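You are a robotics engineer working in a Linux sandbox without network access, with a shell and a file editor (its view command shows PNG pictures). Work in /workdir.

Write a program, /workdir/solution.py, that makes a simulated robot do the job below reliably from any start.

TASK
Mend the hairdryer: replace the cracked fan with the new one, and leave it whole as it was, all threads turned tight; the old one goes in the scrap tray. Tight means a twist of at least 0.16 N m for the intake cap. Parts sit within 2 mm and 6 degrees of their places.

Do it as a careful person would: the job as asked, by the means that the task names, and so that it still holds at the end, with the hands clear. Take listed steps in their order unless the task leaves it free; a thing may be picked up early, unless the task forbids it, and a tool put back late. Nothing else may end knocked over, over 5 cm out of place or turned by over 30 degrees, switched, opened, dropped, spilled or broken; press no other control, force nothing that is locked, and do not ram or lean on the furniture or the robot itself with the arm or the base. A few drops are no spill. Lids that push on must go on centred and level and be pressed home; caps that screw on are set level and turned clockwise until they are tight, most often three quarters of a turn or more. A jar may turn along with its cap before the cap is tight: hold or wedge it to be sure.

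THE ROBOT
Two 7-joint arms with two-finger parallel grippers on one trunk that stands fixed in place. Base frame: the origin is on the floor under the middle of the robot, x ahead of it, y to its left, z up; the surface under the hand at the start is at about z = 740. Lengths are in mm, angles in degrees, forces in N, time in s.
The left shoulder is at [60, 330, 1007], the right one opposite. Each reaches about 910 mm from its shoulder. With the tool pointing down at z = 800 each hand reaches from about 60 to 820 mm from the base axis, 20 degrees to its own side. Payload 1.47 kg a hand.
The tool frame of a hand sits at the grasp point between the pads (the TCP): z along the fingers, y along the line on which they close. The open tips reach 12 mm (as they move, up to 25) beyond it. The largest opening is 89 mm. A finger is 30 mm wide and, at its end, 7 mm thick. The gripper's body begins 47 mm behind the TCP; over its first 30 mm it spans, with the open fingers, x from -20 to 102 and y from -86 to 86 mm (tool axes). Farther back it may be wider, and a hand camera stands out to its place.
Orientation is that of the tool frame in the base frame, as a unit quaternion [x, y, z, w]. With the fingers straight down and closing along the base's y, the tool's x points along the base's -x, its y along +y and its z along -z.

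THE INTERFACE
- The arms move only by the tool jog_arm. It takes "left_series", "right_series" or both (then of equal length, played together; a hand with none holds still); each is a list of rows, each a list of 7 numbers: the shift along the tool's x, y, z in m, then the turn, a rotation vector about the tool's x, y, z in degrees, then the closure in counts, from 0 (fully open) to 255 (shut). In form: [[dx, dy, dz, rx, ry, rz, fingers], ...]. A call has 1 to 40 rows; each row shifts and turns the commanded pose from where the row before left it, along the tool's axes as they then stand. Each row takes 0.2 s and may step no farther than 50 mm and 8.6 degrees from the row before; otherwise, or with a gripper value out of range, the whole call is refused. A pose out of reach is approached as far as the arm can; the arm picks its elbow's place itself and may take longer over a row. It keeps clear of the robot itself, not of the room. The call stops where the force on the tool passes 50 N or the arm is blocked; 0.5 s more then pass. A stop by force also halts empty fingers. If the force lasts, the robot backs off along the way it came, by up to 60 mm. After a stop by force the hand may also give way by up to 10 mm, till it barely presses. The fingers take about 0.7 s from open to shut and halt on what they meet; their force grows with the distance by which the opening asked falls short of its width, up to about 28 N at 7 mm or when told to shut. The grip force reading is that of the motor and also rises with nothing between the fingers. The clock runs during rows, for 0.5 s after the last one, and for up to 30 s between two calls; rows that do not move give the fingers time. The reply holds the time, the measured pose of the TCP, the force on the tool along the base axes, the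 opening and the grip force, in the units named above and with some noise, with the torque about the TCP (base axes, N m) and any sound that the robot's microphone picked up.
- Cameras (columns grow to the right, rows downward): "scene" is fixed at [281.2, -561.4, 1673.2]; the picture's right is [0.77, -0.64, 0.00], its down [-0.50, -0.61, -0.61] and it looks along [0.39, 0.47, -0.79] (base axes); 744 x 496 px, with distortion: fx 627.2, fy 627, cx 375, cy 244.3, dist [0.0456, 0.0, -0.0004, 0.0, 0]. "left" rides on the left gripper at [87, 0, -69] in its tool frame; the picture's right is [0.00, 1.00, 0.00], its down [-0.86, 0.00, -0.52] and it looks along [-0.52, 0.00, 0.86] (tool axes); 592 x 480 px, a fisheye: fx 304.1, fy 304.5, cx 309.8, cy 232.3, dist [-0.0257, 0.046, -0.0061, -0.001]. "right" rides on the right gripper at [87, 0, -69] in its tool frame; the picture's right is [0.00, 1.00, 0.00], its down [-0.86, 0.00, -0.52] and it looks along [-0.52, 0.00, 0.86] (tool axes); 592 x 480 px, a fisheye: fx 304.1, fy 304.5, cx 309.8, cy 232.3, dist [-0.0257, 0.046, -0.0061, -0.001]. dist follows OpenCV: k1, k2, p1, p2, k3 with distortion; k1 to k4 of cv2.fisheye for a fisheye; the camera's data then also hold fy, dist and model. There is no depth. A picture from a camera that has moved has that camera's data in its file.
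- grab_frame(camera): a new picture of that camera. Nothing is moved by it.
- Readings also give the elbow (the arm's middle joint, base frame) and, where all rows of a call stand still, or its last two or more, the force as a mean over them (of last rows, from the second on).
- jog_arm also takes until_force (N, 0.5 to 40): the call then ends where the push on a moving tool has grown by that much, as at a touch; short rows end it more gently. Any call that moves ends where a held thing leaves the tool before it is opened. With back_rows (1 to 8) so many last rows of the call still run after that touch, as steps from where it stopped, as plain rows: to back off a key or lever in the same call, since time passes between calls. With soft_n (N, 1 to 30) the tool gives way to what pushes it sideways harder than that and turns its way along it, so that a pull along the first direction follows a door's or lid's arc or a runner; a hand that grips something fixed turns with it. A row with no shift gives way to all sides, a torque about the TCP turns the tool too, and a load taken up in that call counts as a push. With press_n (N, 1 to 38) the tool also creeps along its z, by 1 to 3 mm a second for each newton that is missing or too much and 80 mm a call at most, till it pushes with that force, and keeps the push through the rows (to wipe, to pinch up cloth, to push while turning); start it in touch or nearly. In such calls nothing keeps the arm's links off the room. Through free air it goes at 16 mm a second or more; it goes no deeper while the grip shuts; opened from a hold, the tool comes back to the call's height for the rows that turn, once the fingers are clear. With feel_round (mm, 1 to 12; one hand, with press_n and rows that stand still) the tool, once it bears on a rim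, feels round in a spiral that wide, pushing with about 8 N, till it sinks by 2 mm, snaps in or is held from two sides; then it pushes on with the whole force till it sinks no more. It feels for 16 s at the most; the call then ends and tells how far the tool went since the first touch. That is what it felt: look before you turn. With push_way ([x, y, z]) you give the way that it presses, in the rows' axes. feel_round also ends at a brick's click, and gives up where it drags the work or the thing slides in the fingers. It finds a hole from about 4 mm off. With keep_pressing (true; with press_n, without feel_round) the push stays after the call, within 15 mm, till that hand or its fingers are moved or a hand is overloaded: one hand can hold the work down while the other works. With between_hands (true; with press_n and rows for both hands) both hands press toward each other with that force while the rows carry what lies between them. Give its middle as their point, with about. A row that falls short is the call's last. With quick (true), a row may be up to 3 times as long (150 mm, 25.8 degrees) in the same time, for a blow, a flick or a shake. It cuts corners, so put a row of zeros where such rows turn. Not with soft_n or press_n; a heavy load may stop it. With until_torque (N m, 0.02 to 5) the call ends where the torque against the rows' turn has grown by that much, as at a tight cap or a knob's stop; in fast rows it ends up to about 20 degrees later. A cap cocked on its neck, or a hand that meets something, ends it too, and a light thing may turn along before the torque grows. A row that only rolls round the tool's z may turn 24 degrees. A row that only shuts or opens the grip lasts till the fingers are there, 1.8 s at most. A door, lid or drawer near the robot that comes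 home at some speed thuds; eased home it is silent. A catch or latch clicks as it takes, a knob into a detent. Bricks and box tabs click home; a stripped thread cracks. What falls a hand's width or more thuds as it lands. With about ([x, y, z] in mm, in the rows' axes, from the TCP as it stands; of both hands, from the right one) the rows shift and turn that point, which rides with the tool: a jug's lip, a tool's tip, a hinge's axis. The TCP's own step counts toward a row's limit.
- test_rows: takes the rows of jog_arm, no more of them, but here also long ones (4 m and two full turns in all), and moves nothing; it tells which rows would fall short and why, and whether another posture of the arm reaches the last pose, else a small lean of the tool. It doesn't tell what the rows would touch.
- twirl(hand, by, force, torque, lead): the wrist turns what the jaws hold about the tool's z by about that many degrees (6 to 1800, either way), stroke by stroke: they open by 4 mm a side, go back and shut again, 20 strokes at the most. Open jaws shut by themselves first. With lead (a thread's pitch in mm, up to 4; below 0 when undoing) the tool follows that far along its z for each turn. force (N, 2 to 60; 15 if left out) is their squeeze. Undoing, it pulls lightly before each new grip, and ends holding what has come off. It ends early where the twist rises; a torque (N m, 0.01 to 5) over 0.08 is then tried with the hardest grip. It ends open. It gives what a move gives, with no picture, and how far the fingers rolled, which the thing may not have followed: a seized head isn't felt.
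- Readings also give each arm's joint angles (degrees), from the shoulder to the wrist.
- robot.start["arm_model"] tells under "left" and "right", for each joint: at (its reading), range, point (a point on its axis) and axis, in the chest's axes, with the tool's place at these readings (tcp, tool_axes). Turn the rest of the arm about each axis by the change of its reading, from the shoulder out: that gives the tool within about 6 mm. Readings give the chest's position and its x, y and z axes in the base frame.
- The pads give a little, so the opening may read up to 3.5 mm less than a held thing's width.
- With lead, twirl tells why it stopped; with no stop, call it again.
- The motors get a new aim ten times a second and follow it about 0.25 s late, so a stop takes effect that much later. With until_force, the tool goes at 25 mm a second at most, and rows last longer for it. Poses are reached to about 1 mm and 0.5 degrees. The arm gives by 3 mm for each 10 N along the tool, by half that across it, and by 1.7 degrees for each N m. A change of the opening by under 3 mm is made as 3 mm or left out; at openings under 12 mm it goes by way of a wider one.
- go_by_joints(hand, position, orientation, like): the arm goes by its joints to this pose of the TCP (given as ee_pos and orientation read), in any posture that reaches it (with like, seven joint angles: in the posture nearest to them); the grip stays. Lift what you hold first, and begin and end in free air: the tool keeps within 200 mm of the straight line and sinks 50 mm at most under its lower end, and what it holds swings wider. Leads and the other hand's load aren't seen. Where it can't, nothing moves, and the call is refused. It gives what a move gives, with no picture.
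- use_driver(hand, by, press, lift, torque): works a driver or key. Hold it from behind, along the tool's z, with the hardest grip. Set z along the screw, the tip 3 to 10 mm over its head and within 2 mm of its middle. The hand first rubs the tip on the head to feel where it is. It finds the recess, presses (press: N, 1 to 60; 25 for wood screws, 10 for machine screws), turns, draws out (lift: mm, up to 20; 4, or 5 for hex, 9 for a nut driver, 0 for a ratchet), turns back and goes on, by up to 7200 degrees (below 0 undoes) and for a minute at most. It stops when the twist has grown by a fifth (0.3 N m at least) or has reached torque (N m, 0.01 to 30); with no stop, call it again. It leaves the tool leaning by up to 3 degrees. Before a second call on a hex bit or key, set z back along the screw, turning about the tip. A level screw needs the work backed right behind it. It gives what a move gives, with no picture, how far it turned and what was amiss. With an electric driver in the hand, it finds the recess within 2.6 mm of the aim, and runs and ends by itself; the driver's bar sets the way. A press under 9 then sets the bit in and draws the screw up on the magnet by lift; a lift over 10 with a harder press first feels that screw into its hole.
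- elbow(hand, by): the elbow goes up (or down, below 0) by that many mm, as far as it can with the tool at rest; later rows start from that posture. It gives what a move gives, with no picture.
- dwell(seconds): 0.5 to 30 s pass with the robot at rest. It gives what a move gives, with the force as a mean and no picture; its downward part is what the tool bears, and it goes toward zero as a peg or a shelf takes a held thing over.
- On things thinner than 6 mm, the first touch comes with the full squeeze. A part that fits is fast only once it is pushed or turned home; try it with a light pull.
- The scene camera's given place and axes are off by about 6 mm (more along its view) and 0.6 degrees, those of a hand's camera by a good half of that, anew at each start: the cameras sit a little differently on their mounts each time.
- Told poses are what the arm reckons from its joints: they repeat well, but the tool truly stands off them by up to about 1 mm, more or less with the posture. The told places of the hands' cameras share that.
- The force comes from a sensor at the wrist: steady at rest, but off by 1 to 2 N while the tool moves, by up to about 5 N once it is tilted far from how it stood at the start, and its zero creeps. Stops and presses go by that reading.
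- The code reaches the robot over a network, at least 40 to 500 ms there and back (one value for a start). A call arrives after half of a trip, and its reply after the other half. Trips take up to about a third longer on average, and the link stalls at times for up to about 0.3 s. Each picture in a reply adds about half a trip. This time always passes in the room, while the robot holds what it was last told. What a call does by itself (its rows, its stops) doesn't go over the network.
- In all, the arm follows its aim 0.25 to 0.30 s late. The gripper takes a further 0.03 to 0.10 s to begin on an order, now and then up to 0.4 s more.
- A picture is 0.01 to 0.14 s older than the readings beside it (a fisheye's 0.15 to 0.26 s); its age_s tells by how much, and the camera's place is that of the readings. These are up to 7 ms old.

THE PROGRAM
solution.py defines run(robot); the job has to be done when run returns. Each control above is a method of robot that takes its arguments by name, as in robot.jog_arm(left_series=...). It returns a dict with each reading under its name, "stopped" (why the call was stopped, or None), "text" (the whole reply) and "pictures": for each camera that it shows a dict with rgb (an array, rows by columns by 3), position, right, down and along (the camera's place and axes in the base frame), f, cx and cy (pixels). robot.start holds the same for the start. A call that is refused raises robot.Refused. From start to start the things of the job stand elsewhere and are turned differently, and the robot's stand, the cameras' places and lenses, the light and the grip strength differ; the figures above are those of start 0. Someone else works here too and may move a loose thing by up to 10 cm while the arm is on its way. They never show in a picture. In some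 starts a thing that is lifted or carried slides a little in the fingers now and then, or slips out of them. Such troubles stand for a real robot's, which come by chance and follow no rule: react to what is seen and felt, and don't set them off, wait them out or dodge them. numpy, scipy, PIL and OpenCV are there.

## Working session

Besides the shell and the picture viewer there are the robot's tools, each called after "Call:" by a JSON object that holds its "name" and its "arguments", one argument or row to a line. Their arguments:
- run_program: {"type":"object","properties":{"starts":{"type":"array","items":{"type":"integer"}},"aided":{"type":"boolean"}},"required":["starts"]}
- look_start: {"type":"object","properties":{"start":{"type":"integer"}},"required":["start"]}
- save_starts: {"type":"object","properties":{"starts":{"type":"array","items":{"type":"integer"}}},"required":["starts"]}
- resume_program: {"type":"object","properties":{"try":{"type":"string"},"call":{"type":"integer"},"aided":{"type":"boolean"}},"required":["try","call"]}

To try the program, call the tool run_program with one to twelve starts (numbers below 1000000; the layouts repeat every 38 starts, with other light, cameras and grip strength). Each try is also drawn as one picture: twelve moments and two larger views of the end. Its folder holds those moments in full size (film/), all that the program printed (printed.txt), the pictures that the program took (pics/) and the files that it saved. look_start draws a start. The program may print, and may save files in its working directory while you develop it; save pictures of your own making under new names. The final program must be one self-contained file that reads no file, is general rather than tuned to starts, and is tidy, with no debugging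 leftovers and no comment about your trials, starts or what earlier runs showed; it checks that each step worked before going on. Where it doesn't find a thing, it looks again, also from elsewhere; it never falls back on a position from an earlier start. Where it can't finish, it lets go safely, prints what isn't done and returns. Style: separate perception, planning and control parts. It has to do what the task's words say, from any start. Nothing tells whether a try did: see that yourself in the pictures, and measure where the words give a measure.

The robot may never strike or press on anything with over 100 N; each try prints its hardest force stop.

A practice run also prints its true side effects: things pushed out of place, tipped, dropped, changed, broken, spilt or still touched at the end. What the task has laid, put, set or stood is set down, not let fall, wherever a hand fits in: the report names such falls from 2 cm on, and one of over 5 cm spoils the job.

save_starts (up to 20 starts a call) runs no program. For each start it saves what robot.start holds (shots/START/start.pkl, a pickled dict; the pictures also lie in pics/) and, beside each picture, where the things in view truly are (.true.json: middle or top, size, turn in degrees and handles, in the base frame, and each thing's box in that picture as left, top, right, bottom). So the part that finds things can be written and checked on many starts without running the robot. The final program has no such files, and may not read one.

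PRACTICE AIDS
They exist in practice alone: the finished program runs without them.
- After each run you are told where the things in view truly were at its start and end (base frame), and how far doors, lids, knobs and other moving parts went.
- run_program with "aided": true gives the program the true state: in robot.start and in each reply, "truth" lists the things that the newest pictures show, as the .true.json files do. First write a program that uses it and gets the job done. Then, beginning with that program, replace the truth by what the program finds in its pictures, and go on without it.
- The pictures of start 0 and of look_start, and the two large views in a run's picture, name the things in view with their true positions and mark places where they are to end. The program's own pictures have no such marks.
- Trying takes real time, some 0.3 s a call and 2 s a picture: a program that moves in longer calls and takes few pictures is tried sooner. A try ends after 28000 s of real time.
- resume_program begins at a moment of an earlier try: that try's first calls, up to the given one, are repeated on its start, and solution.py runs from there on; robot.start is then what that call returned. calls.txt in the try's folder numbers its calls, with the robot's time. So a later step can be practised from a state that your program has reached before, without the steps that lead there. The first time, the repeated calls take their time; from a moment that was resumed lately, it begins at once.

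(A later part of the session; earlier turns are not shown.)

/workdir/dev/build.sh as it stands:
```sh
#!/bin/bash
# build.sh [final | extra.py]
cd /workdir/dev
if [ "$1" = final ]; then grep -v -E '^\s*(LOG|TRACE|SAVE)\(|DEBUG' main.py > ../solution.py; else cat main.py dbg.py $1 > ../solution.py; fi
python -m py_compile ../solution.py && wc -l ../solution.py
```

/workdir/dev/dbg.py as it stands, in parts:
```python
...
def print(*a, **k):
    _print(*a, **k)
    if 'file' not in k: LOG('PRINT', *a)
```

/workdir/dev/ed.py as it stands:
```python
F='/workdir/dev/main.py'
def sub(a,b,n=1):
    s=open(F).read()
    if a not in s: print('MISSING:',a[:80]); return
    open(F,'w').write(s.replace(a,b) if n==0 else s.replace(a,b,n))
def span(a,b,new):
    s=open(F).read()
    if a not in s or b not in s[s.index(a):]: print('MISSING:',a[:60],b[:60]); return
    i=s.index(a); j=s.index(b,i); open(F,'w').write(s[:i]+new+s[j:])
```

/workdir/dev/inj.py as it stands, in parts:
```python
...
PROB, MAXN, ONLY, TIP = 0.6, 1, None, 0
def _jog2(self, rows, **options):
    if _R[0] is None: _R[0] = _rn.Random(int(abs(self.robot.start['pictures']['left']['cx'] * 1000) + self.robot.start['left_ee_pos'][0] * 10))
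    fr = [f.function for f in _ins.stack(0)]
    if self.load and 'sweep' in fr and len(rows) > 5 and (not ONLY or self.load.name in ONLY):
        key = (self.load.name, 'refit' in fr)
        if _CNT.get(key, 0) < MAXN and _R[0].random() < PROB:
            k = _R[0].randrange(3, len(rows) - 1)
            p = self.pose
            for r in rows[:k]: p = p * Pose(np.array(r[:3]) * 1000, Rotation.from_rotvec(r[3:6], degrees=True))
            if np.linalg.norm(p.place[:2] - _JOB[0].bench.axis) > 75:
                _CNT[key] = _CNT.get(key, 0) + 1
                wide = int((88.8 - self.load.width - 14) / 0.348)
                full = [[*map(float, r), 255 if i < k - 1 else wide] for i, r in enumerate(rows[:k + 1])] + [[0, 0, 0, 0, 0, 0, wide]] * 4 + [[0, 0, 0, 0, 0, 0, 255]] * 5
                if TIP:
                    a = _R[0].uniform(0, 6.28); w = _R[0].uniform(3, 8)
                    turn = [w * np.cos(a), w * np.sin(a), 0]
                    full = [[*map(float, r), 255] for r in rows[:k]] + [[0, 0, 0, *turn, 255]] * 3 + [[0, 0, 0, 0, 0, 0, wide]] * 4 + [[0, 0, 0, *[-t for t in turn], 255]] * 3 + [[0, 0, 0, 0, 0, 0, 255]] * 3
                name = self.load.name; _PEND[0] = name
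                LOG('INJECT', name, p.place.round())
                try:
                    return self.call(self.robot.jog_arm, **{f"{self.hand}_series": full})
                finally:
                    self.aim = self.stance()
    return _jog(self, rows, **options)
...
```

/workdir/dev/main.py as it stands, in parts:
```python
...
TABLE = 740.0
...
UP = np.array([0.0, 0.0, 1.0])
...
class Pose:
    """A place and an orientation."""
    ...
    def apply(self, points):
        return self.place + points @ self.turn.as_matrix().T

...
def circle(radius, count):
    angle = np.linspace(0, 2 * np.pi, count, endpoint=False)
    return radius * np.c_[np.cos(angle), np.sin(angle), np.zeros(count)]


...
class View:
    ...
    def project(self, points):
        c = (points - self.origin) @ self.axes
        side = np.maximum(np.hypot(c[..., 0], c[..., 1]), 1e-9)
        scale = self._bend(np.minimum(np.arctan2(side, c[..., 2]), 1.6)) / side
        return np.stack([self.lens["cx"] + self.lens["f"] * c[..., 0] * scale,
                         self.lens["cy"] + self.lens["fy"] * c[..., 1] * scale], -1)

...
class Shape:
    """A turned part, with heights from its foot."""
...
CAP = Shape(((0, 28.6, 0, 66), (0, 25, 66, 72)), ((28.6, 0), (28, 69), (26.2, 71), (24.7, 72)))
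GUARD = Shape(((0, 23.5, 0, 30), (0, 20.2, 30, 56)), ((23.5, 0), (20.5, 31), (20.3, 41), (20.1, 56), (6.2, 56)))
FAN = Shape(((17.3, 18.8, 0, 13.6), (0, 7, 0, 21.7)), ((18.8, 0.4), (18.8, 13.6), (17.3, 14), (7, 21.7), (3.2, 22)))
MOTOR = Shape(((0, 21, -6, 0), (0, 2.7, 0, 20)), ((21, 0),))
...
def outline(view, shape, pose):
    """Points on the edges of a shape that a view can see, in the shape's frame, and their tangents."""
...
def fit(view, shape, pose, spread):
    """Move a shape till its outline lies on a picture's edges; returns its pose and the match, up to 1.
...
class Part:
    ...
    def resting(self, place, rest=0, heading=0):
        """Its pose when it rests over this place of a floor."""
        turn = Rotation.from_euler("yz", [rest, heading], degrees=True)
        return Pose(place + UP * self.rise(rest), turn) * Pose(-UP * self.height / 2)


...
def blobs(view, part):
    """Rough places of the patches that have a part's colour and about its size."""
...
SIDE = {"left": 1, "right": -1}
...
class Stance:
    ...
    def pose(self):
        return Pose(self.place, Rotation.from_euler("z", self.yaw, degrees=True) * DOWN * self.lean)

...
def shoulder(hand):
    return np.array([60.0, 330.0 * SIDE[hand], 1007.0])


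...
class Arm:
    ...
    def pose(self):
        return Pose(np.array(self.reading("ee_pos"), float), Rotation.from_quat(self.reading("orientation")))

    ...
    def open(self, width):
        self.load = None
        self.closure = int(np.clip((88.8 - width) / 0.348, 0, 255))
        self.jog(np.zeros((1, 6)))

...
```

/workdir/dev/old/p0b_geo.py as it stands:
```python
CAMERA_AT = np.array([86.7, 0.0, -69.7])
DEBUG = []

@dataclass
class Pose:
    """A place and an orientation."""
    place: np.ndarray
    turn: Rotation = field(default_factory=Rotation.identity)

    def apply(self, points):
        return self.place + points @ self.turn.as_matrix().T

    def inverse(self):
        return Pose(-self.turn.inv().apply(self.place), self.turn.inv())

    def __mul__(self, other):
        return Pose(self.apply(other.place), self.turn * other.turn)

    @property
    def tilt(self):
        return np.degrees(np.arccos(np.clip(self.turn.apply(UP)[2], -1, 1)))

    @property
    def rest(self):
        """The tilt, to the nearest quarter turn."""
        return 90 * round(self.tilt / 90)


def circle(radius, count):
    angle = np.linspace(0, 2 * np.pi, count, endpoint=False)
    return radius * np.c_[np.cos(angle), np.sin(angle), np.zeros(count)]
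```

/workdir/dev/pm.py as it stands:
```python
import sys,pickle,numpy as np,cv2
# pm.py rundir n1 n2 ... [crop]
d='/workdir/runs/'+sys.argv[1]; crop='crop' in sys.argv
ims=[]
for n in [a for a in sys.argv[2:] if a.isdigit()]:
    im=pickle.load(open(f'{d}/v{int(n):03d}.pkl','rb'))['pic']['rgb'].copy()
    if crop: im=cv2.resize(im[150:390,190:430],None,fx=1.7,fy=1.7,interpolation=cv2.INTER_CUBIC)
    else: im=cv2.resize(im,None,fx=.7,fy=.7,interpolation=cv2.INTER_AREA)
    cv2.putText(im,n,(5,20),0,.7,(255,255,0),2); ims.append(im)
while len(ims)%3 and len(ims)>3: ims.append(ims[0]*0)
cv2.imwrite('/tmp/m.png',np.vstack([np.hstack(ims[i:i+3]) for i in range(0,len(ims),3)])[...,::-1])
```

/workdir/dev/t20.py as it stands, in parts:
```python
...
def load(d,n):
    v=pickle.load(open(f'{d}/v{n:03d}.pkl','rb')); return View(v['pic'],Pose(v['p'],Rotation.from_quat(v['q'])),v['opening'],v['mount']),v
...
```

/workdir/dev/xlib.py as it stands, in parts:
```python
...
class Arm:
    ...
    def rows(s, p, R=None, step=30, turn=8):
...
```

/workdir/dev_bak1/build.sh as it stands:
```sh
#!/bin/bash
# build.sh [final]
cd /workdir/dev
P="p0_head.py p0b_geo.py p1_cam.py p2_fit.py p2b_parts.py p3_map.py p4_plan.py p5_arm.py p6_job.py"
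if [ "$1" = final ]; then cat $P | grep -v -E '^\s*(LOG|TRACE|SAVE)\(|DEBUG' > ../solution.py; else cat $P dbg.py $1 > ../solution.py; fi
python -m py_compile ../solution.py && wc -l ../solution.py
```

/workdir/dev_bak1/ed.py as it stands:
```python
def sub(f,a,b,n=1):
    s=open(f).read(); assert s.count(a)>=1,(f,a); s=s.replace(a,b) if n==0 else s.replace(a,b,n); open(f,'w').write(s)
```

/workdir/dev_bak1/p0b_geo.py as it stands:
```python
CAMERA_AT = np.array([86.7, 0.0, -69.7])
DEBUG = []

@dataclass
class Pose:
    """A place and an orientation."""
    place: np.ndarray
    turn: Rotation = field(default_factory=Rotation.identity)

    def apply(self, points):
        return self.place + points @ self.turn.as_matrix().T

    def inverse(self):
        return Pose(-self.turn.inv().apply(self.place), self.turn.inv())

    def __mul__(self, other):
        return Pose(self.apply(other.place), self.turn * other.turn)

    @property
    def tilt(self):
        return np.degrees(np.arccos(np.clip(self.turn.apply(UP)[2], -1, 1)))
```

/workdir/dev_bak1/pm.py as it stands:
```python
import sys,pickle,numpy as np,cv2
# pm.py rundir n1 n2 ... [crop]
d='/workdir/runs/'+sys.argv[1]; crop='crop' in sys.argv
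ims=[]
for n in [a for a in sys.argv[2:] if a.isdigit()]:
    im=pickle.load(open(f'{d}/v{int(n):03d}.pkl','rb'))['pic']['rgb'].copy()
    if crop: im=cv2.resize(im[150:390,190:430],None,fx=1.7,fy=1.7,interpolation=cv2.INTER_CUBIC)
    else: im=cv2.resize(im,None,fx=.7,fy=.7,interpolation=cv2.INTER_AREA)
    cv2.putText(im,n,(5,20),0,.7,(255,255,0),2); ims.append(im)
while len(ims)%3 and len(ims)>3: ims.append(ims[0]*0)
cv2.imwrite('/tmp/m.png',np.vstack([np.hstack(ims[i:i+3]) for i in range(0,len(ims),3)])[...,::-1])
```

Call:
{"name": "run_program", "arguments": {
  "starts": [110,111,112,113,114,115,116,117,118,119,120,121]
}}

```text
start 110: the program ran to its end; ended at 516 s after 197 calls; force stops 0; side effects: none; picture: runs/034_start110/film.png
truly, at the start (base frame, mm): new fan middle [705.0, 285.0, 751.0], turned 171.0 degrees; intake cap middle [655.0, 50.0, 901.0], turned -90.0 degrees; scrap top [675.0, -260.0, 744.0], turned -90.0 degrees; sediment cartridge middle [405.0, 50.0, 782.0], turned -101.0 degrees
truly, at the end (base frame, mm): intake cap middle [655.0, 50.0, 901.0], turned 89.0 degrees; cracked fan middle [680.0, -260.0, 755.0], turned -132.0 degrees; scrap top [675.0, -260.0, 744.0], turned -90.0 degrees; scrap tray middle [675.0, -260.0, 754.0], turned -90.0 degrees
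The new fan is in, the cap is tight and the cracked fan is in the scrap tray.

start 111: the program ran to its end; ended at 500 s after 177 calls; force stops 0; side effects: none; picture: runs/034_start111/film.png
truly, at the start (base frame, mm): new fan middle [537.0, 201.0, 751.0], turned 68.0 degrees; intake cap middle [605.0, 0.0, 901.0], turned -90.0 degrees; scrap top [625.0, -310.0, 744.0], turned -90.0 degrees; sediment cartridge middle [355.0, 0.0, 782.0], turned -101.0 degrees
truly, at the end (base frame, mm): intake cap middle [605.0, 0.0, 901.0], turned 91.0 degrees; cracked fan middle [625.0, -310.0, 755.0], turned -104.0 degrees; scrap top [625.0, -310.0, 744.0], turned -90.0 degrees; scrap tray middle [625.0, -310.0, 754.0], turned -90.0 degrees
The new fan is in, the cap is tight and the cracked fan is in the scrap tray.

start 112: the program ran to its end; ended at 558 s after 210 calls; force stops 0; side effects: none; picture: runs/034_start112/film.png
truly, at the start (base frame, mm): new fan middle [481.0, 182.0, 751.0], turned 158.0 degrees; intake cap middle [655.0, 50.0, 901.0], turned -90.0 degrees; scrap top [675.0, -260.0, 744.0], turned -90.0 degrees; sediment cartridge middle [405.0, 50.0, 782.0], turned -101.0 degrees
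truly, at the end (base frame, mm): intake cap middle [655.0, 50.0, 901.0], turned 80.0 degrees; cracked fan middle [680.0, -259.0, 755.0], turned -133.0 degrees; scrap top [675.0, -260.0, 744.0], turned -90.0 degrees; scrap tray middle [675.0, -260.0, 754.0], turned -90.0 degrees
Trying again: the intake cap has moved.
The new fan is in, the cap is tight and the cracked fan is in the scrap tray.

start 113: the program ran to its end; ended at 453 s after 177 calls; force stops 0; side effects: none; picture: runs/034_start113/film.png
truly, at the start (base frame, mm): new fan middle [509.0, 206.0, 751.0], turned 125.0 degrees; intake cap middle [605.0, 50.0, 901.0], turned -90.0 degrees; scrap top [625.0, -260.0, 744.0], turned -90.0 degrees; sediment cartridge middle [355.0, 50.0, 782.0], turned -101.0 degrees
truly, at the end (base frame, mm): intake cap middle [605.0, 50.0, 901.0], turned 89.0 degrees; cracked fan middle [630.0, -259.0, 755.0], turned -117.0 degrees; scrap top [625.0, -260.0, 744.0], turned -90.0 degrees; scrap tray middle [625.0, -260.0, 754.0], turned -90.0 degrees
The new fan is in, the cap is tight and the cracked fan is in the scrap tray.

start 114: the program ran to its end; ended at 441 s after 172 calls; force stops 0; side effects: none; picture: runs/034_start114/film.png
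truly, at the start (base frame, mm): new fan middle [567.0, 68.0, 751.0], turned 18.0 degrees; intake cap middle [655.0, -50.0, 901.0], turned -90.0 degrees; scrap top [675.0, -360.0, 744.0], turned -90.0 degrees; sediment cartridge middle [405.0, -50.0, 782.0], turned -101.0 degrees
truly, at the end (base frame, mm): new fan middle [655.0, -50.0, 890.0], turned 20.0 degrees; intake cap middle [655.0, -50.0, 901.0], turned -91.0 degrees; cracked fan middle [679.0, -360.0, 755.0], turned -119.0 degrees; scrap top [675.0, -360.0, 744.0], turned -90.0 degrees; scrap tray middle [675.0, -360.0, 754.0], turned -90.0 degrees
The new fan is in, the cap is tight and the cracked fan is in the scrap tray.

start 115: the program ran to its end; ended at 461 s after 181 calls; force stops 0; side effects: none; picture: runs/034_start115/film.png
truly, at the start (base frame, mm): new fan middle [686.0, 171.0, 751.0], turned 172.0 degrees; intake cap middle [605.0, 50.0, 901.0], turned -90.0 degrees; scrap top [625.0, -260.0, 744.0], turned -90.0 degrees; sediment cartridge middle [355.0, 50.0, 782.0], turned -101.0 degrees
truly, at the end (base frame, mm): intake cap middle [605.0, 50.0, 901.0], turned 89.0 degrees; cracked fan middle [625.0, -261.0, 755.0], turned -117.0 degrees; scrap top [625.0, -260.0, 744.0], turned -90.0 degrees; scrap tray middle [625.0, -260.0, 754.0], turned -90.0 degrees
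The new fan is in, the cap is tight and the cracked fan is in the scrap tray.

start 116: the program ran to its end; ended at 511 s after 195 calls; force stops 0; side effects: none; picture: runs/034_start116/film.png
truly, at the start (base frame, mm): new fan middle [524.0, 99.0, 751.0], turned 132.0 degrees; intake cap middle [655.0, 100.0, 901.0], turned -90.0 degrees; scrap top [675.0, -210.0, 744.0], turned -90.0 degrees; sediment cartridge middle [405.0, 100.0, 782.0], turned -101.0 degrees
truly, at the end (base frame, mm): intake cap middle [655.0, 100.0, 901.0], turned 88.0 degrees; cracked fan middle [680.0, -210.0, 755.0], turned -146.0 degrees; scrap top [675.0, -210.0, 744.0], turned -90.0 degrees; scrap tray middle [675.0, -210.0, 754.0], turned -90.0 degrees; sediment cartridge middle [405.0, 100.0, 782.0], turned -101.0 degrees
The new fan is in, the cap is tight and the cracked fan is in the scrap tray.

start 117: the program ran to its end; ended at 629 s after 239 calls; force stops 0; side effects: none; picture: runs/034_start117/film.png
truly, at the start (base frame, mm): new fan middle [552.0, 177.0, 751.0], turned -26.0 degrees; intake cap middle [655.0, 100.0, 901.0], turned -90.0 degrees; scrap top [675.0, -210.0, 744.0], turned -90.0 degrees; sediment cartridge middle [405.0, 100.0, 782.0], turned -101.0 degrees
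truly, at the end (base frame, mm): intake cap middle [655.0, 100.0, 901.0], turned 85.0 degrees; cracked fan middle [680.0, -210.0, 755.0], turned -129.0 degrees; scrap top [675.0, -210.0, 744.0], turned -90.0 degrees; scrap tray middle [675.0, -210.0, 754.0], turned -90.0 degrees; sediment cartridge middle [405.0, 100.0, 782.0], turned -101.0 degrees
Trying again: the cracked fan has moved.
Trying again: the left hand fell 11 mm short.
Trying again: the left hand fell 16 mm short.
The new fan is in, the cap is tight and the cracked fan is in the scrap tray.

start 118: the program ran to its end; ended at 430 s after 170 calls; force stops 0; side effects: none; picture: runs/034_start118/film.png
truly, at the start (base frame, mm): new fan middle [506.0, 72.0, 751.0], turned -85.0 degrees; intake cap middle [655.0, -50.0, 901.0], turned -90.0 degrees; scrap top [675.0, -360.0, 744.0], turned -90.0 degrees; sediment cartridge middle [405.0, -50.0, 782.0], turned -101.0 degrees
truly, at the end (base frame, mm): new fan middle [655.0, -50.0, 890.0], turned -101.0 degrees; intake cap middle [655.0, -50.0, 901.0], turned -91.0 degrees; cracked fan middle [681.0, -361.0, 755.0], turned -134.0 degrees; scrap top [675.0, -360.0, 744.0], turned -90.0 degrees; scrap tray middle [675.0, -360.0, 754.0], turned -90.0 degrees
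The new fan is in, the cap is tight and the cracked fan is in the scrap tray.

start 119: the program ran to its end; ended at 520 s after 201 calls; force stops 0; side effects: none; picture: runs/034_start119/film.png
truly, at the start (base frame, mm): new fan middle [595.0, 208.0, 751.0], turned -23.0 degrees; intake cap middle [605.0, 50.0, 901.0], turned -90.0 degrees; scrap top [625.0, -260.0, 744.0], turned -90.0 degrees; sediment cartridge middle [355.0, 50.0, 782.0], turned -101.0 degrees
truly, at the end (base frame, mm): new fan middle [595.0, 208.0, 751.0], turned -23.0 degrees; fan guard middle [446.0, 154.0, 766.0], turned -102.0 degrees; lint screen middle [446.0, 154.0, 776.0], turned -102.0 degrees; air filter middle [446.0, 154.0, 788.0], turned -102.0 degrees; intake cap middle [483.0, 290.0, 776.0], turned 112.0 degrees; cracked fan middle [620.0, -137.0, 751.0], turned -102.0 degrees; scrap top [625.0, -260.0, 744.0], turned -90.0 degrees; scrap tray middle [625.0, -260.0, 754.0], turned -90.0 degrees
Trying again: the cracked fan slipped out of the fingers.
Trying again: the cracked fan has moved.
Trying again: the cracked fan has moved.
Trying again: the cracked fan has moved.
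Trying again: the cracked fan has moved.
Trying again: the cracked fan has moved.
Trying again: the cracked fan has moved.
Trying again: the cracked fan has moved.
Trying again: neither hand can get at the cracked fan.
Trying again: neither hand can get at the cracked fan.
Trying again: neither hand can get at the cracked fan.
Trying again: the cracked fan has moved.
Stopped: the cracked fan couldn't be handled. Not done: put the cracked fan in the scrap tray; fit the new fan; refit the guard with its filters; screw the intake cap on tight.

start 120: the program ran to its end; ended at 486 s after 191 calls; force stops 0; side effects: none; picture: runs/034_start120/film.png
truly, at the start (base frame, mm): new fan middle [584.0, 357.0, 751.0], turned -61.0 degrees; intake cap middle [655.0, 150.0, 901.0], turned -90.0 degrees; scrap top [675.0, -160.0, 744.0], turned -90.0 degrees; sediment cartridge middle [405.0, 150.0, 782.0], turned -101.0 degrees
truly, at the end (base frame, mm): intake cap middle [655.0, 150.0, 901.0], turned 88.0 degrees; cracked fan middle [679.0, -159.0, 755.0], turned -133.0 degrees; scrap top [675.0, -160.0, 744.0], turned -90.0 degrees; sediment cartridge middle [405.0, 150.0, 782.0], turned -101.0 degrees; scrap tray middle [675.0, -160.0, 754.0], turned -90.0 degrees
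The new fan is in, the cap is tight and the cracked fan is in the scrap tray.

start 121: the program ran to its end; ended at 443 s after 175 calls; force stops 0; side effects: none; picture: runs/034_start121/film.png
truly, at the start (base frame, mm): new fan middle [642.0, 198.0, 751.0], turned 118.0 degrees; intake cap middle [605.0, 0.0, 901.0], turned -90.0 degrees; scrap top [625.0, -310.0, 744.0], turned -90.0 degrees; sediment cartridge middle [355.0, 0.0, 782.0], turned -101.0 degrees
truly, at the end (base frame, mm): intake cap middle [605.0, 0.0, 901.0], turned 90.0 degrees; cracked fan middle [630.0, -313.0, 755.0], turned -164.0 degrees; scrap top [625.0, -310.0, 744.0], turned -90.0 degrees; scrap tray middle [625.0, -310.0, 754.0], turned -90.0 degrees
The new fan is in, the cap is tight and the cracked fan is in the scrap tray.
```

```bash
cd /workdir/runs && awk '$1>205' 034_start119/log.txt | cut -c1-170 | head -64; echo; grep -B6 -A1 " short " 034_start117/log.txt | grep -v '^left' | cut -c1-200
```

```text
 205.2     pic 17 r [604.  50. 951.] J [49, 44, -25, 59, 18, 80, -143]
 205.2 bearings cracked fan [-0.1  0.   0.2]
 215.4     pic 18 r [604.  50. 940.] J [48, 45, -24, 60, 17, 78, -143]
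 215.4 hold cracked fan [-0.   0.8 25.3] 0.1
 219.4     r jog {} [ 616.3 -140.9  861.2] o 0.0 F [-0.1, 0.1, 0.1] Mz 0.0 stopped in row 14 (right hand): the held thing left the tool 
 219.4 PRINT Trying again: the cracked fan slipped out of the fingers.
 226.1     pic 19 r [ 616. -141.  940.] J [44, 27, -32, 89, 15, 68, -144]
 226.1 grasp cracked fan right [ 567.  -134.7  740. ] yaw -54 merit 18.2
 240.6     pic 20 r [ 568. -135.  836.] J [53, 28, -36, 109, 21, 50, -119]
 240.6 PRINT Trying again: the cracked fan has moved.
 247.4     pic 21 r [ 567. -135.  940.] J [54, 19, -38, 102, 13, 63, -114]
 247.4 grasp cracked fan right [ 569.7 -138.3  744.3] yaw -84 merit 11.4
 257.3     pic 22 r [ 568. -136.  844.] J [56, 28, -40, 108, 22, 52, -90]
 259.5     pic 23 r [ 567. -142.  791.] J [53, 33, -36, 110, 26, 45, -93]
 259.5 PRINT Trying again: the cracked fan has moved.
 266.9     pic 24 r [ 568. -142.  940.] J [58, 19, -42, 102, 14, 64, -85]
 274.1     pic 25 r [ 480. -190. 1040.] J [73, -12, -50, 113, -9, 75, 12]
 274.1 grasp cracked fan right [ 623.4 -136.9  744.1] yaw -266 merit -4.4
 288.0     pic 26 r [ 621. -138.  843.] J [58, 43, -50, 94, 36, 61, 83]
 290.2     pic 27 r [ 620. -132.  794.] J [57, 47, -48, 95, 41, 57, 81]
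 290.2 PRINT Trying again: the cracked fan has moved.
 297.6     pic 28 r [ 619. -132.  940.] J [60, 37, -56, 87, 31, 73, 87]
 297.6 grasp cracked fan right [ 619.3 -133.2  744.2] yaw -71 merit -2.7
 318.4     pic 29 r [ 619. -136.  844.] J [10, 31, 11, 96, -7, 54, -86]
 320.7     pic 30 r [ 622. -139.  790.] J [10, 36, 10, 97, -8, 47, -86]
 324.8     pic 31 r [ 623. -140.  760.] J [10, 40, 10, 97, -9, 44, -85]
 324.8 PRINT Trying again: the cracked fan has moved.
 332.9     pic 32 r [ 623. -140.  940.] J [9, 26, 12, 88, -6, 67, -86]
 332.9 grasp cracked fan right [ 621.  -141.4  744.2] yaw -86 merit -19.6
 345.3     pic 33 r [ 620. -143.  844.] J [3, 30, 13, 100, 7, 49, -84]
 347.3     pic 34 r [ 621. -143.  801.] J [4, 34, 13, 101, 7, 44, -84]
 351.1     pic 35 r [ 621. -144.  772.] J [4, 37, 13, 101, 6, 41, -85]
 351.1 PRINT Trying again: the cracked fan has moved.
 358.7     pic 36 r [ 621. -144.  940.] J [2, 23, 15, 93, 7, 62, -82]
 358.7 grasp cracked fan right [ 619.5 -137.5  740. ] yaw -266 merit -24.4
 377.1     pic 37 r [ 619. -138.  836.] J [30, 32, -14, 96, 9, 53, 100]
 379.3     pic 38 r [ 619. -126.  783.] J [31, 38, -12, 97, 10, 47, 100]
 379.3 PRINT Trying again: the cracked fan has moved.
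 386.8     pic 39 r [ 619. -126.  940.] J [31, 26, -14, 87, 7, 68, 102]
 386.8 grasp cracked fan left [736.2 127.8 762.8] yaw 165 merit -42.1
 415.9     pic 40 l [726. 130. 856.] J [22, 55, -10, 53, 8, 72, -2]
 415.9 PRINT Trying again: the cracked fan has moved.
 422.4     pic 41 l [726. 131. 940.] J [20, 56, -9, 37, 8, 87, -1]
 422.4 PRINT Trying again: neither hand can get at the cracked fan.
 440.7     pic 42 l [726. 131. 940.] J [20, 56, -9, 37, 8, 87, -1]
 440.7 PRINT Trying again: neither hand can get at the cracked fan.
 461.0     pic 43 l [726. 131. 940.] J [20, 56, -9, 37, 8, 87, -1]
 461.0 PRINT Trying again: neither hand can get at the cracked fan.
 476.4     pic 44 l [726. 131. 940.] J [20, 56, -9, 37, 8, 87, -1]
 476.4 grasp cracked fan right [486.  154.8 761.7] yaw 4 merit 5.0
 505.9     pic 45 r [486. 155. 836.] J [40, 42, 12, 79, -9, 60, -130]
 505.9 PRINT Trying again: the cracked fan has moved.
 511.6 PRINT Stopped: the cracked fan couldn't be handled. Not done: put the cracked fan in the scrap tray; fit the new fan; refit the guard with its filters; screw the i

 362.0     l jog {'until_force': 4} [655.4 100.4 924.9] o 37.4 F [-0.8, -0.6, 0.4] Mz 0.01 stopped in row 3 (left hand): touch 
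 362.0 touch new fan 19.6
 363.7     l jog {'press_n': 6} [654.8 100.1 921. ] o 37.4 F [0.1, -0.8, 0.0] Mz 0.01 None 
 363.7 pressed new fan 15.7
 382.2     l jog {'press_n': 6, 'feel_round': 4} [654.  100.4 905. ] o 36.7 F [-7.3, -9.9, 6.8] Mz 0.02 None 
 382.2 pressed new fan -0.3
 385.9 short [654. 100. 905.] [654. 100. 946.] 24 [1. 0. 0.] [12.1, 35.3, 12.0, 72.9, -7.2, 72.3, -131.3] t: 385.9
--
 385.9 PRINT Trying again: the left hand fell 11 mm short.
 392.3     pic 37 l [658. 110. 950.] J [12, 35, 12, 72, -7, 74, -131]
 392.3 grasp new fan left [711.7  99.9 762.8] yaw 99 merit -64.1
 402.2 short [702.  93. 950.] [713.  89. 856.] 99 [0. 0. 0.] [20.5, 56.2, -0.2, 47.9, 0.5, 76.1, -61.0] t: 402.2
--
 402.2 PRINT Trying again: the left hand fell 16 mm short.
 405.6 short [715.  86. 871.] [715.  86. 940.] 99 [-0.  0. -0.] [20.3, 56.1, -0.1, 39.2, 0.0, 84.8, -61.2] t: 405.6
```

View /workdir/runs/034_start119/film.png

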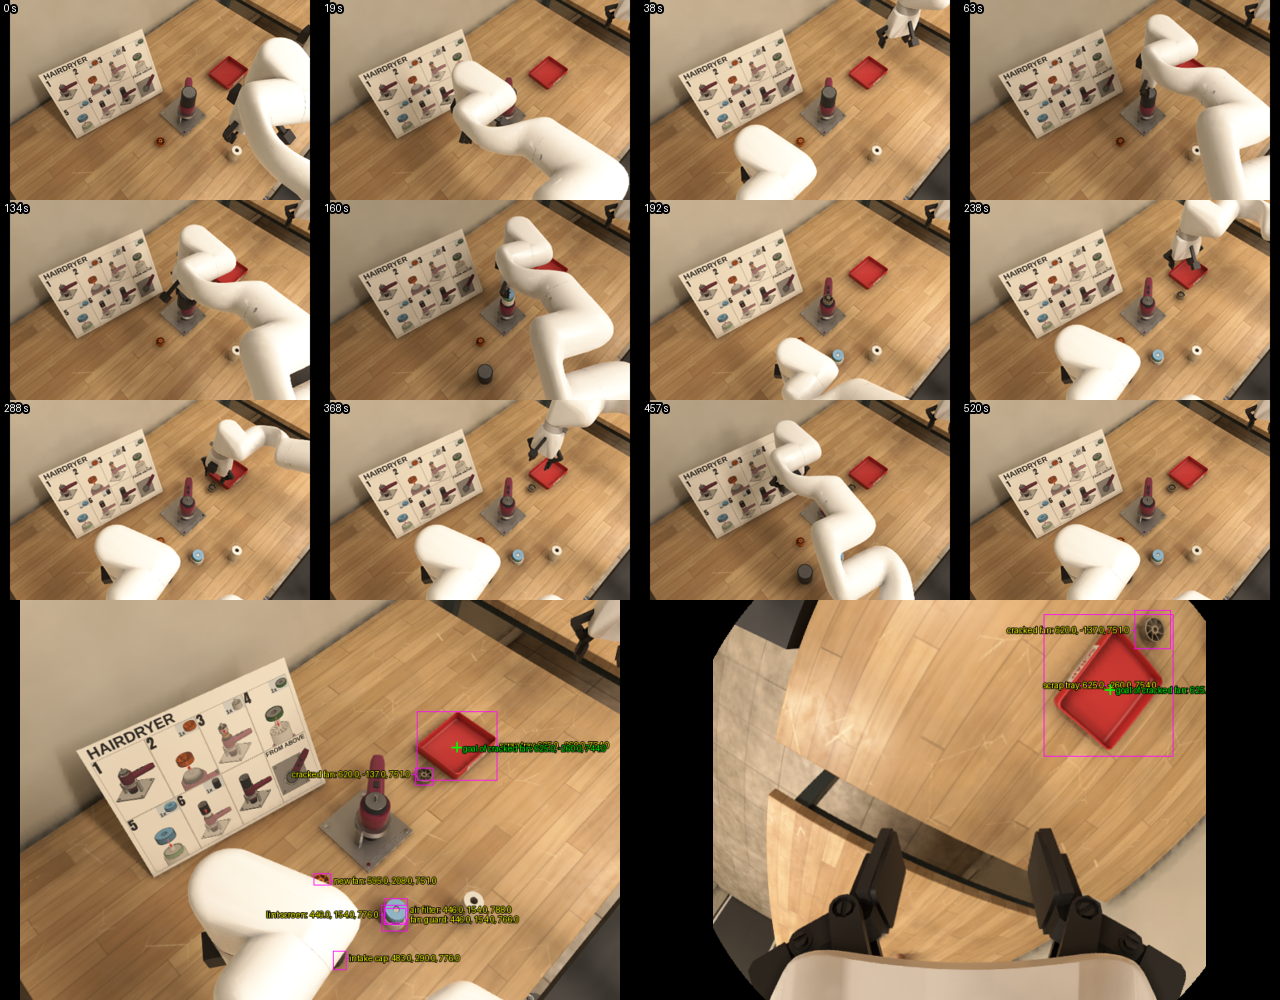

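```bash
cd /workdir/dev && python pm.py 034_start119 19 20 21 26 29 30
```

```text
(no output)
```

View /tmp/m.png

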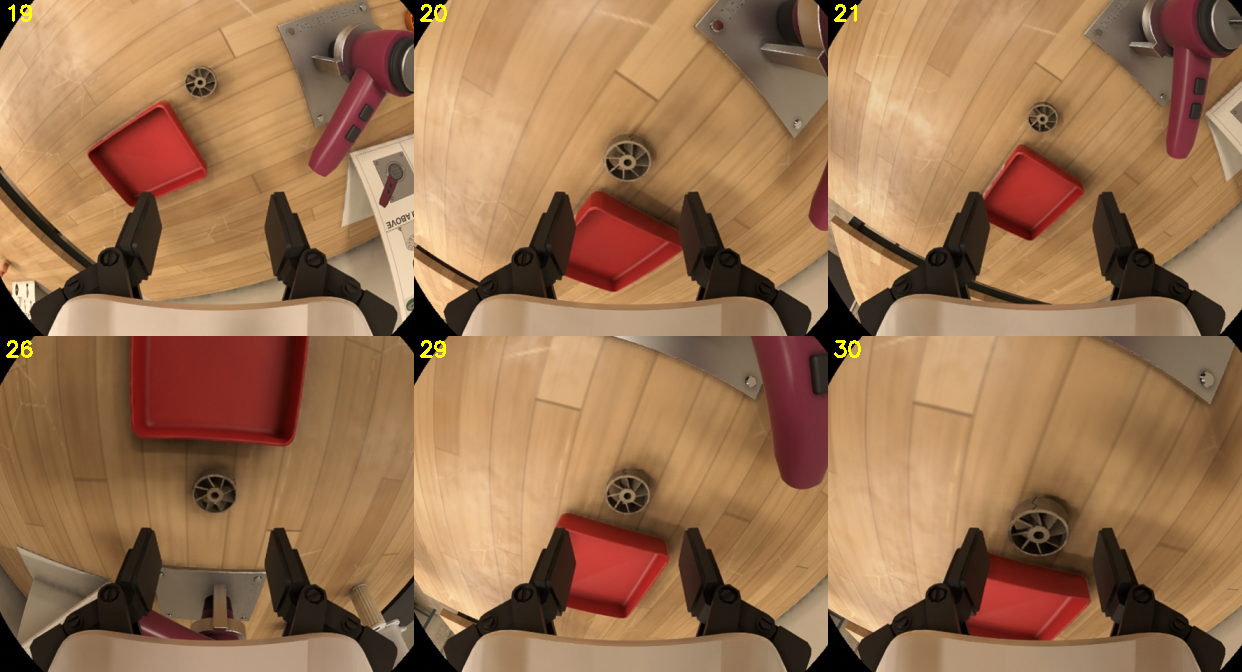

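```bash
cd /workdir/dev && cat > t23.py <<'EOF'
from t20 import *
fan = Part("cracked fan", FAN, "dark", 26, TABLE + 139, TABLE + 159); fan.handled=True
d='/workdir/runs/034_start119'
def frac(V,part,pose):
    corners = np.rint(V.project(pose.apply(outline(V, part.shape, pose)[0]))).astype(np.int32)
    inside = cv2.fillConvexPoly(np.zeros(V.rgb.shape[:2], np.uint8), cv2.convexHull(corners), 1) > 0
    return V.masks[part.colour][inside].mean()
for n in list(range(19,40)):
    V,v=load(d,n)
    g=np.array([567,-135,740.]) if n<25 else np.array([620,-137,740.])
    p,m=fit(V,FAN,Pose(g),[4,4,0,0,0])
    q,k=fit(V,FAN,fan.resting(g+UP*3.8),[7,7,0,10,10])
    print(n,v['p'].round(),'level',p.place.round(1),round(m,2),round(frac(V,fan,p),2),'| lean',q.place.round(1),round(q.tilt),round(k,2),round(frac(V,fan,q),2), [b[:2].round().tolist() for b in blobs(V,fan) if np.linalg.norm(b[:2]-g[:2])<30])
EOF
python t23.py
```

```text
19 [ 616. -141.  940.] level [ 567.  -134.7  740. ] 0.36 0.55 | lean [ 568.7 -136.6  744. ] 9 0.41 0.55 [[569.0, -135.0]]
20 [ 568. -135.  836.] level [ 569.6 -137.5  740. ] 0.26 0.62 | lean [ 572.7 -141.7  745.4] 27 0.28 0.54 []
21 [ 567. -135.  940.] level [ 567.6 -135.5  740. ] 0.32 0.58 | lean [ 569.7 -138.3  744.3] 16 0.41 0.55 [[568.0, -133.0]]
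22 [ 568. -136.  844.] level [ 567.7 -137.9  740. ] 0.28 0.61 | lean [ 566.4 -137.4  744.1] 12 0.33 0.58 [[570.0, -132.0]]
23 [ 567. -142.  791.] level [ 580.1 -151.   740. ] 0.08 0.15 | lean [ 579.1 -150.8  743.9] 8 0.11 0.19 []
24 [ 568. -142.  940.] level [ 581.9 -163.   740. ] 0.1 0.07 | lean [ 585.3 -162.5  748.4] 47 0.12 0.07 []
25 [ 480. -190. 1040.] level [ 619.4 -137.5  740. ] 0.33 0.59 | lean [ 623.6 -136.9  744.2] 13 0.41 0.62 [[622.0, -140.0]]
26 [ 621. -138.  843.] level [ 619.5 -133.8  740. ] 0.24 0.62 | lean [ 618.9 -135.3  744. ] 11 0.31 0.6 []
27 [ 620. -132.  794.] level [ 619.4 -137.5  740. ] 0.22 0.64 | lean [ 617.9 -133.5  744.4] 16 0.24 0.6 [[620.0, -142.0]]
28 [ 619. -132.  940.] level [ 619.4 -136.6  740. ] 0.32 0.58 | lean [ 619.2 -133.3  744.3] 15 0.38 0.52 [[621.0, -140.0]]
29 [ 619. -136.  844.] level [ 621.7 -140.7  740. ] 0.24 0.67 | lean [ 624.2 -146.8  745.9] 32 0.31 0.65 []
30 [ 622. -139.  790.] level [ 620.5 -137.1  740. ] 0.22 0.71 | lean [ 627.5 -151.3  748.4] 47 0.23 0.76 []
31 [ 623. -140.  760.] level [ 620.6 -137.1  740. ] 0.25 0.82 | lean [ 623.  -141.9  743.8] 3 0.26 0.88 []
32 [ 623. -140.  940.] level [ 619.9 -137.7  740. ] 0.35 0.61 | lean [ 619.5 -137.9  743.9] 5 0.4 0.6 [[623.0, -136.0]]
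33 [ 620. -143.  844.] level [ 620.4 -139.   740. ] 0.28 0.62 | lean [ 620.6 -142.7  744.5] 18 0.39 0.57 []
34 [ 621. -143.  801.] level [ 620.2 -137.1  740. ] 0.27 0.64 | lean [ 621.4 -145.2  745.1] 25 0.34 0.65 []
35 [ 621. -144.  772.] level [ 620.3 -137.   740. ] 0.24 0.68 | lean [ 622.5 -148.1  746.2] 34 0.27 0.69 []
36 [ 621. -144.  940.] level [ 619.5 -137.5  740. ] 0.4 0.57 | lean [ 620.5 -140.2  744. ] 11 0.45 0.55 [[622.0, -136.0]]
37 [ 619. -138.  836.] level [ 619.5 -134.   740. ] 0.26 0.63 | lean [ 618.6 -134.9  744.1] 12 0.31 0.59 [[621.0, -142.0]]
38 [ 619. -126.  783.] level [ 618.4 -128.   740. ] 0.16 0.59 | lean [ 619.4 -131.7  744.4] 17 0.27 0.58 [[621.0, -140.0]]
39 [ 619. -126.  940.] level [ 619.4 -137.3  740. ] 0.34 0.58 | lean [ 619.6 -133.8  744.2] 14 0.43 0.53 [[621.0, -139.0]]
```

```bash
cd /workdir/dev && cat > t24.py <<'EOF'
from t20 import *
d='/workdir/runs/034_start119'
ims=[]
for n in (29,30,26,31):
    V,v=load(d,n); g=Pose(np.array([620,-137.3,740.]))
    c=V.project(g.apply(UP*10)); S=5; R=42 if n!=31 else 60; S=400/(2*R)
    M=np.array([[S,0,-(c[0]-R)*S],[0,S,-(c[1]-R)*S]])
    im=cv2.warpAffine(v['pic']['rgb'],M,(400,400),flags=cv2.INTER_CUBIC); im2=im.copy()
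    for p in V.project(g.apply(outline(V,FAN,g)[0])): cv2.circle(im2,tuple(np.rint(M@np.r_[p,1]).astype(int)),1,(0,255,0),-1)
    ims.append(np.vstack([im,im2]))
cv2.imwrite('/tmp/m.png',np.hstack(ims)[...,::-1])
EOF
python t24.py
```

```text
(no output)
```

View /tmp/m.png

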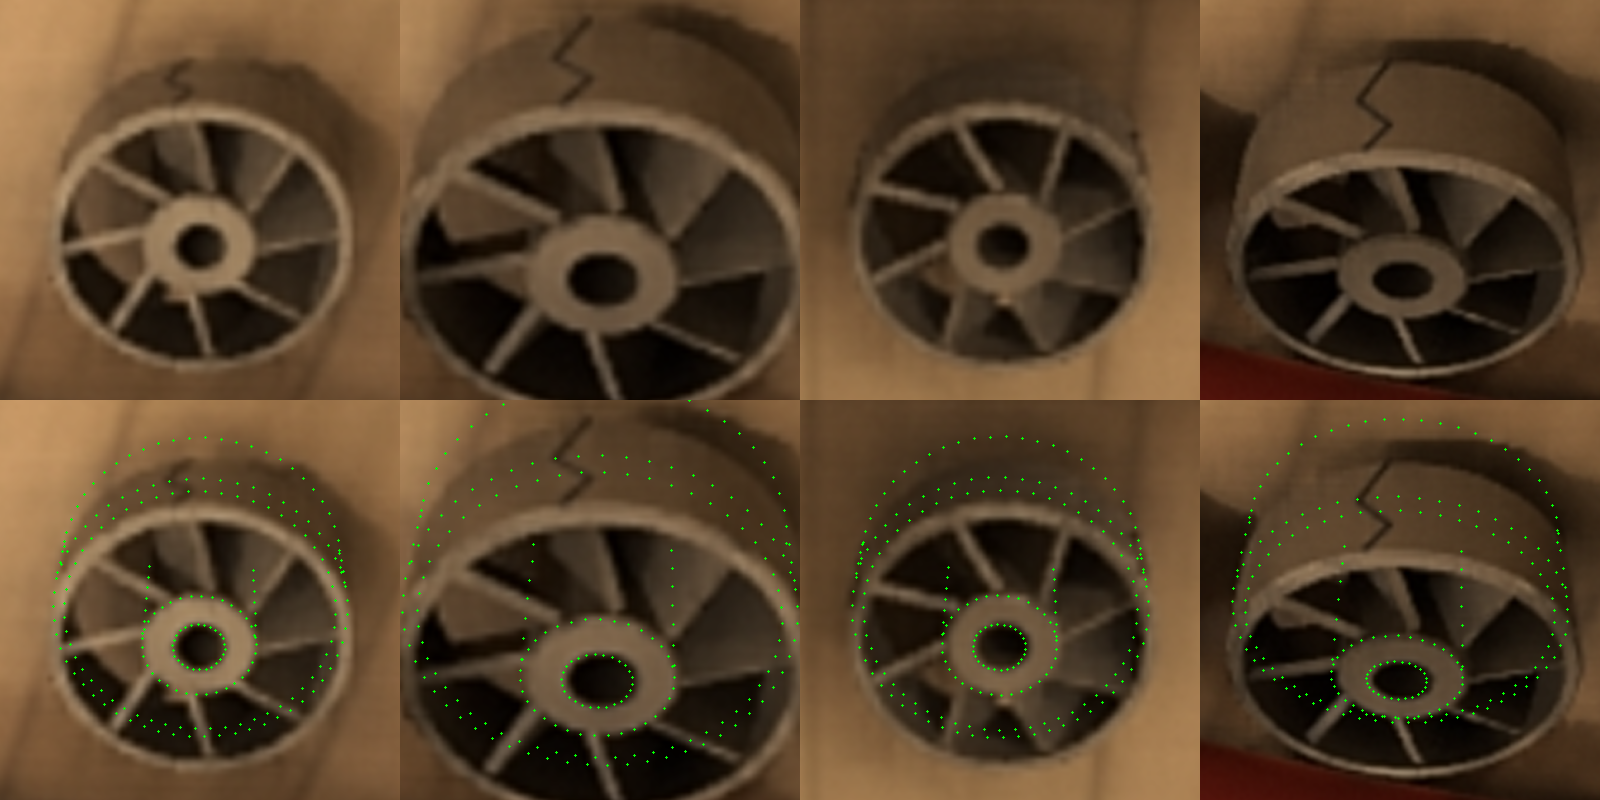

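```bash
cd /workdir/dev && nproc && python - <<'EOF'
import glob,pickle
print(len(glob.glob('/workdir/runs/0*/t*.pkl')))
T=pickle.load(open('/workdir/runs/033_start4/t020.pkl','rb'))
for t in T[:3]: print(t)
import collections
C=collections.Counter()
for f in glob.glob('/workdir/runs/0*/t*.pkl'):
    T=pickle.load(open(f,'rb')) or []
    for t in T:
        if t['name'] in ('intake cap','new fan','cracked fan','fan guard') and t['centre'][2]<790: C[t['name'],int(round(t['tilt']/15)*15)]+=1
print(sorted(C.items()))
EOF
```

```text
2
3222
{'name': 'new fan', 'centre': [506.0, 72.0, 751.0], 'size': [38.0, 38.0, 22.0], 'yaw': -85.0, 'tilt': 0, 'foot_top_z': [740.0, 762.0]}
{'name': 'fan guard', 'centre': [474.0, -420.0, 796.0], 'size': [47.0, 47.0, 53.0], 'yaw': -135.0, 'tilt': 0, 'foot_top_z': [770.0, 823.0]}
{'name': 'lint screen', 'centre': [474.0, -420.0, 806.0], 'size': [41.0, 41.0, 10.0], 'yaw': -135.0, 'tilt': 0, 'foot_top_z': [801.0, 811.0]}Traceback (most recent call last):
  File "<stdin>", line 10, in <module>
TypeError: string indices must be integers, not 'str'
```

```bash
cd /workdir/dev && cat > /tmp/e5.py <<'EOF'
import sys; sys.path.insert(0,'/workdir/dev')
from ed import *
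span('FAN = Shape(','MOTOR = ','''FAN = Shape(((0, 18.8, 0, 13.6), (0, 7, 0, 21.7)),
            ((18.8, 0.4), (18.8, 13.6), (17.3, 14), (7, 21.7), (3.2, 22), (17.3, 0), (7, 0), (3.2, 0)))
''')
EOF
python /tmp/e5.py; cat > t25.py <<'EOF'
from t20 import *
import time
from multiprocessing import Pool
PARTS={'intake cap':Part("intake cap", CAP, "dark", 55,0,0),'fan guard':Part("fan guard", GUARD, "blue", 26,0,0),'cracked fan':Part("cracked fan", FAN, "dark", 26,0,0),'new fan':Part("new fan", FAN, "orange", 26,0,0)}
def feats(V,part,pose):
    corners = np.rint(V.project(pose.apply(outline(V, part.shape, pose)[0]))).astype(np.int32)
    inside = cv2.fillConvexPoly(np.zeros(V.rgb.shape[:2], np.uint8), cv2.convexHull(corners), 1)
    k=int(np.sqrt(inside.sum())*0.25)+1
    ring=(cv2.dilate(inside,cv2.getStructuringElement(cv2.MORPH_ELLIPSE,(2*k+1,2*k+1)))>0)&(inside==0)
    inside=inside>0
    return V.masks[part.colour][inside].mean(), V.masks[part.colour][ring].mean(), V.masks['wood'][ring].mean(), len(corners)
if __name__=='__main__':
    fan=PARTS['cracked fan']; d='/workdir/runs/034_start119'
    for n in (19,20,21,25,26,27,29,31):
        V,v=load(d,n); g=np.array([567,-135,740.]) if n<25 else np.array([620,-137,740.])
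        t=time.time(); p,m=fit(V,FAN,fan.resting(g+[3,3,0],180),[7,7,0,0,0]); print(n,p.place.round(1),round(m,2),np.round(feats(V,fan,p),2),round(time.time()-t,3))
EOF
python t25.py
python - <<'EOF'
s=open('/workdir/dev/inj.py').read()
s=s.replace("                name = self.load.name;","""                if TIP == 2:
                    n = _R[0].randrange(8, 12); up = max(0, 900 - p.place[2]) / 5000
                    out = p.place[:2] - shoulder(self.hand)[:2]; w = p.turn.inv().apply(np.r_[out / np.linalg.norm(out), 0]) * 8 * -SIDE[self.hand]
                    full = [[*map(float, r), 255] for r in rows[:min(k, 3)]] + [[0, 0, -up, 0, 0, 0, 255]] * 5 + [[0, 0, 0, *w, 255]] * n + [[0, 0, 0, 0, 0, 0, wide]] * 4 + [[0, 0, 0, *-w, 255]] * n + [[0, 0, 0, 0, 0, 0, 255]] * 3
                    full = [[float(x) for x in r[:6]] + [r[6]] for r in full]
                name = self.load.name;""")
s=s.replace("k = _R[0].randrange(3, len(rows) - 1)","k = _R[0].randrange(3, len(rows) - 1) if TIP < 2 else 3")
s=s.replace("> 75:","> (75 if TIP < 2 else 130):")
import re
s=re.sub(r'PROB, MAXN, ONLY, TIP = .*','PROB, MAXN, ONLY, TIP = 1.0, 1, ("new fan", "cracked fan"), 2',s)
open('/workdir/dev/inj.py','w').write(s)
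EOF
./build.sh inj.py
```

```text
19 [ 566.8 -134.4  761.7] 0.38 [5.20e-01 1.00e-02 9.90e-01 2.03e+02] 0.117
20 [ 567.5 -134.6  761.7] 0.51 [5.80e-01 1.60e-01 8.40e-01 2.07e+02] 0.18
21 [ 566.9 -134.5  761.7] 0.43 [5.50e-01 3.00e-02 9.70e-01 2.07e+02] 0.167
25 [ 619.3 -137.6  761.7] 0.34 [5.80e-01 7.00e-02 9.30e-01 1.84e+02] 0.106
26 [ 619.5 -137.5  761.7] 0.46 [5.80e-01 1.50e-01 8.50e-01 2.07e+02] 0.147
27 [ 619.2 -137.4  761.7] 0.49 [6.00e-01 1.00e-01 9.00e-01 2.07e+02] 0.157
29 [ 620.1 -137.2  761.7] 0.48 [  0.64   0.35   0.65 207.  ] 0.162
31 [ 620.7 -137.2  761.7] 0.53 [  0.89   0.42   0.21 207.  ] 0.168
1271 ../solution.py
```

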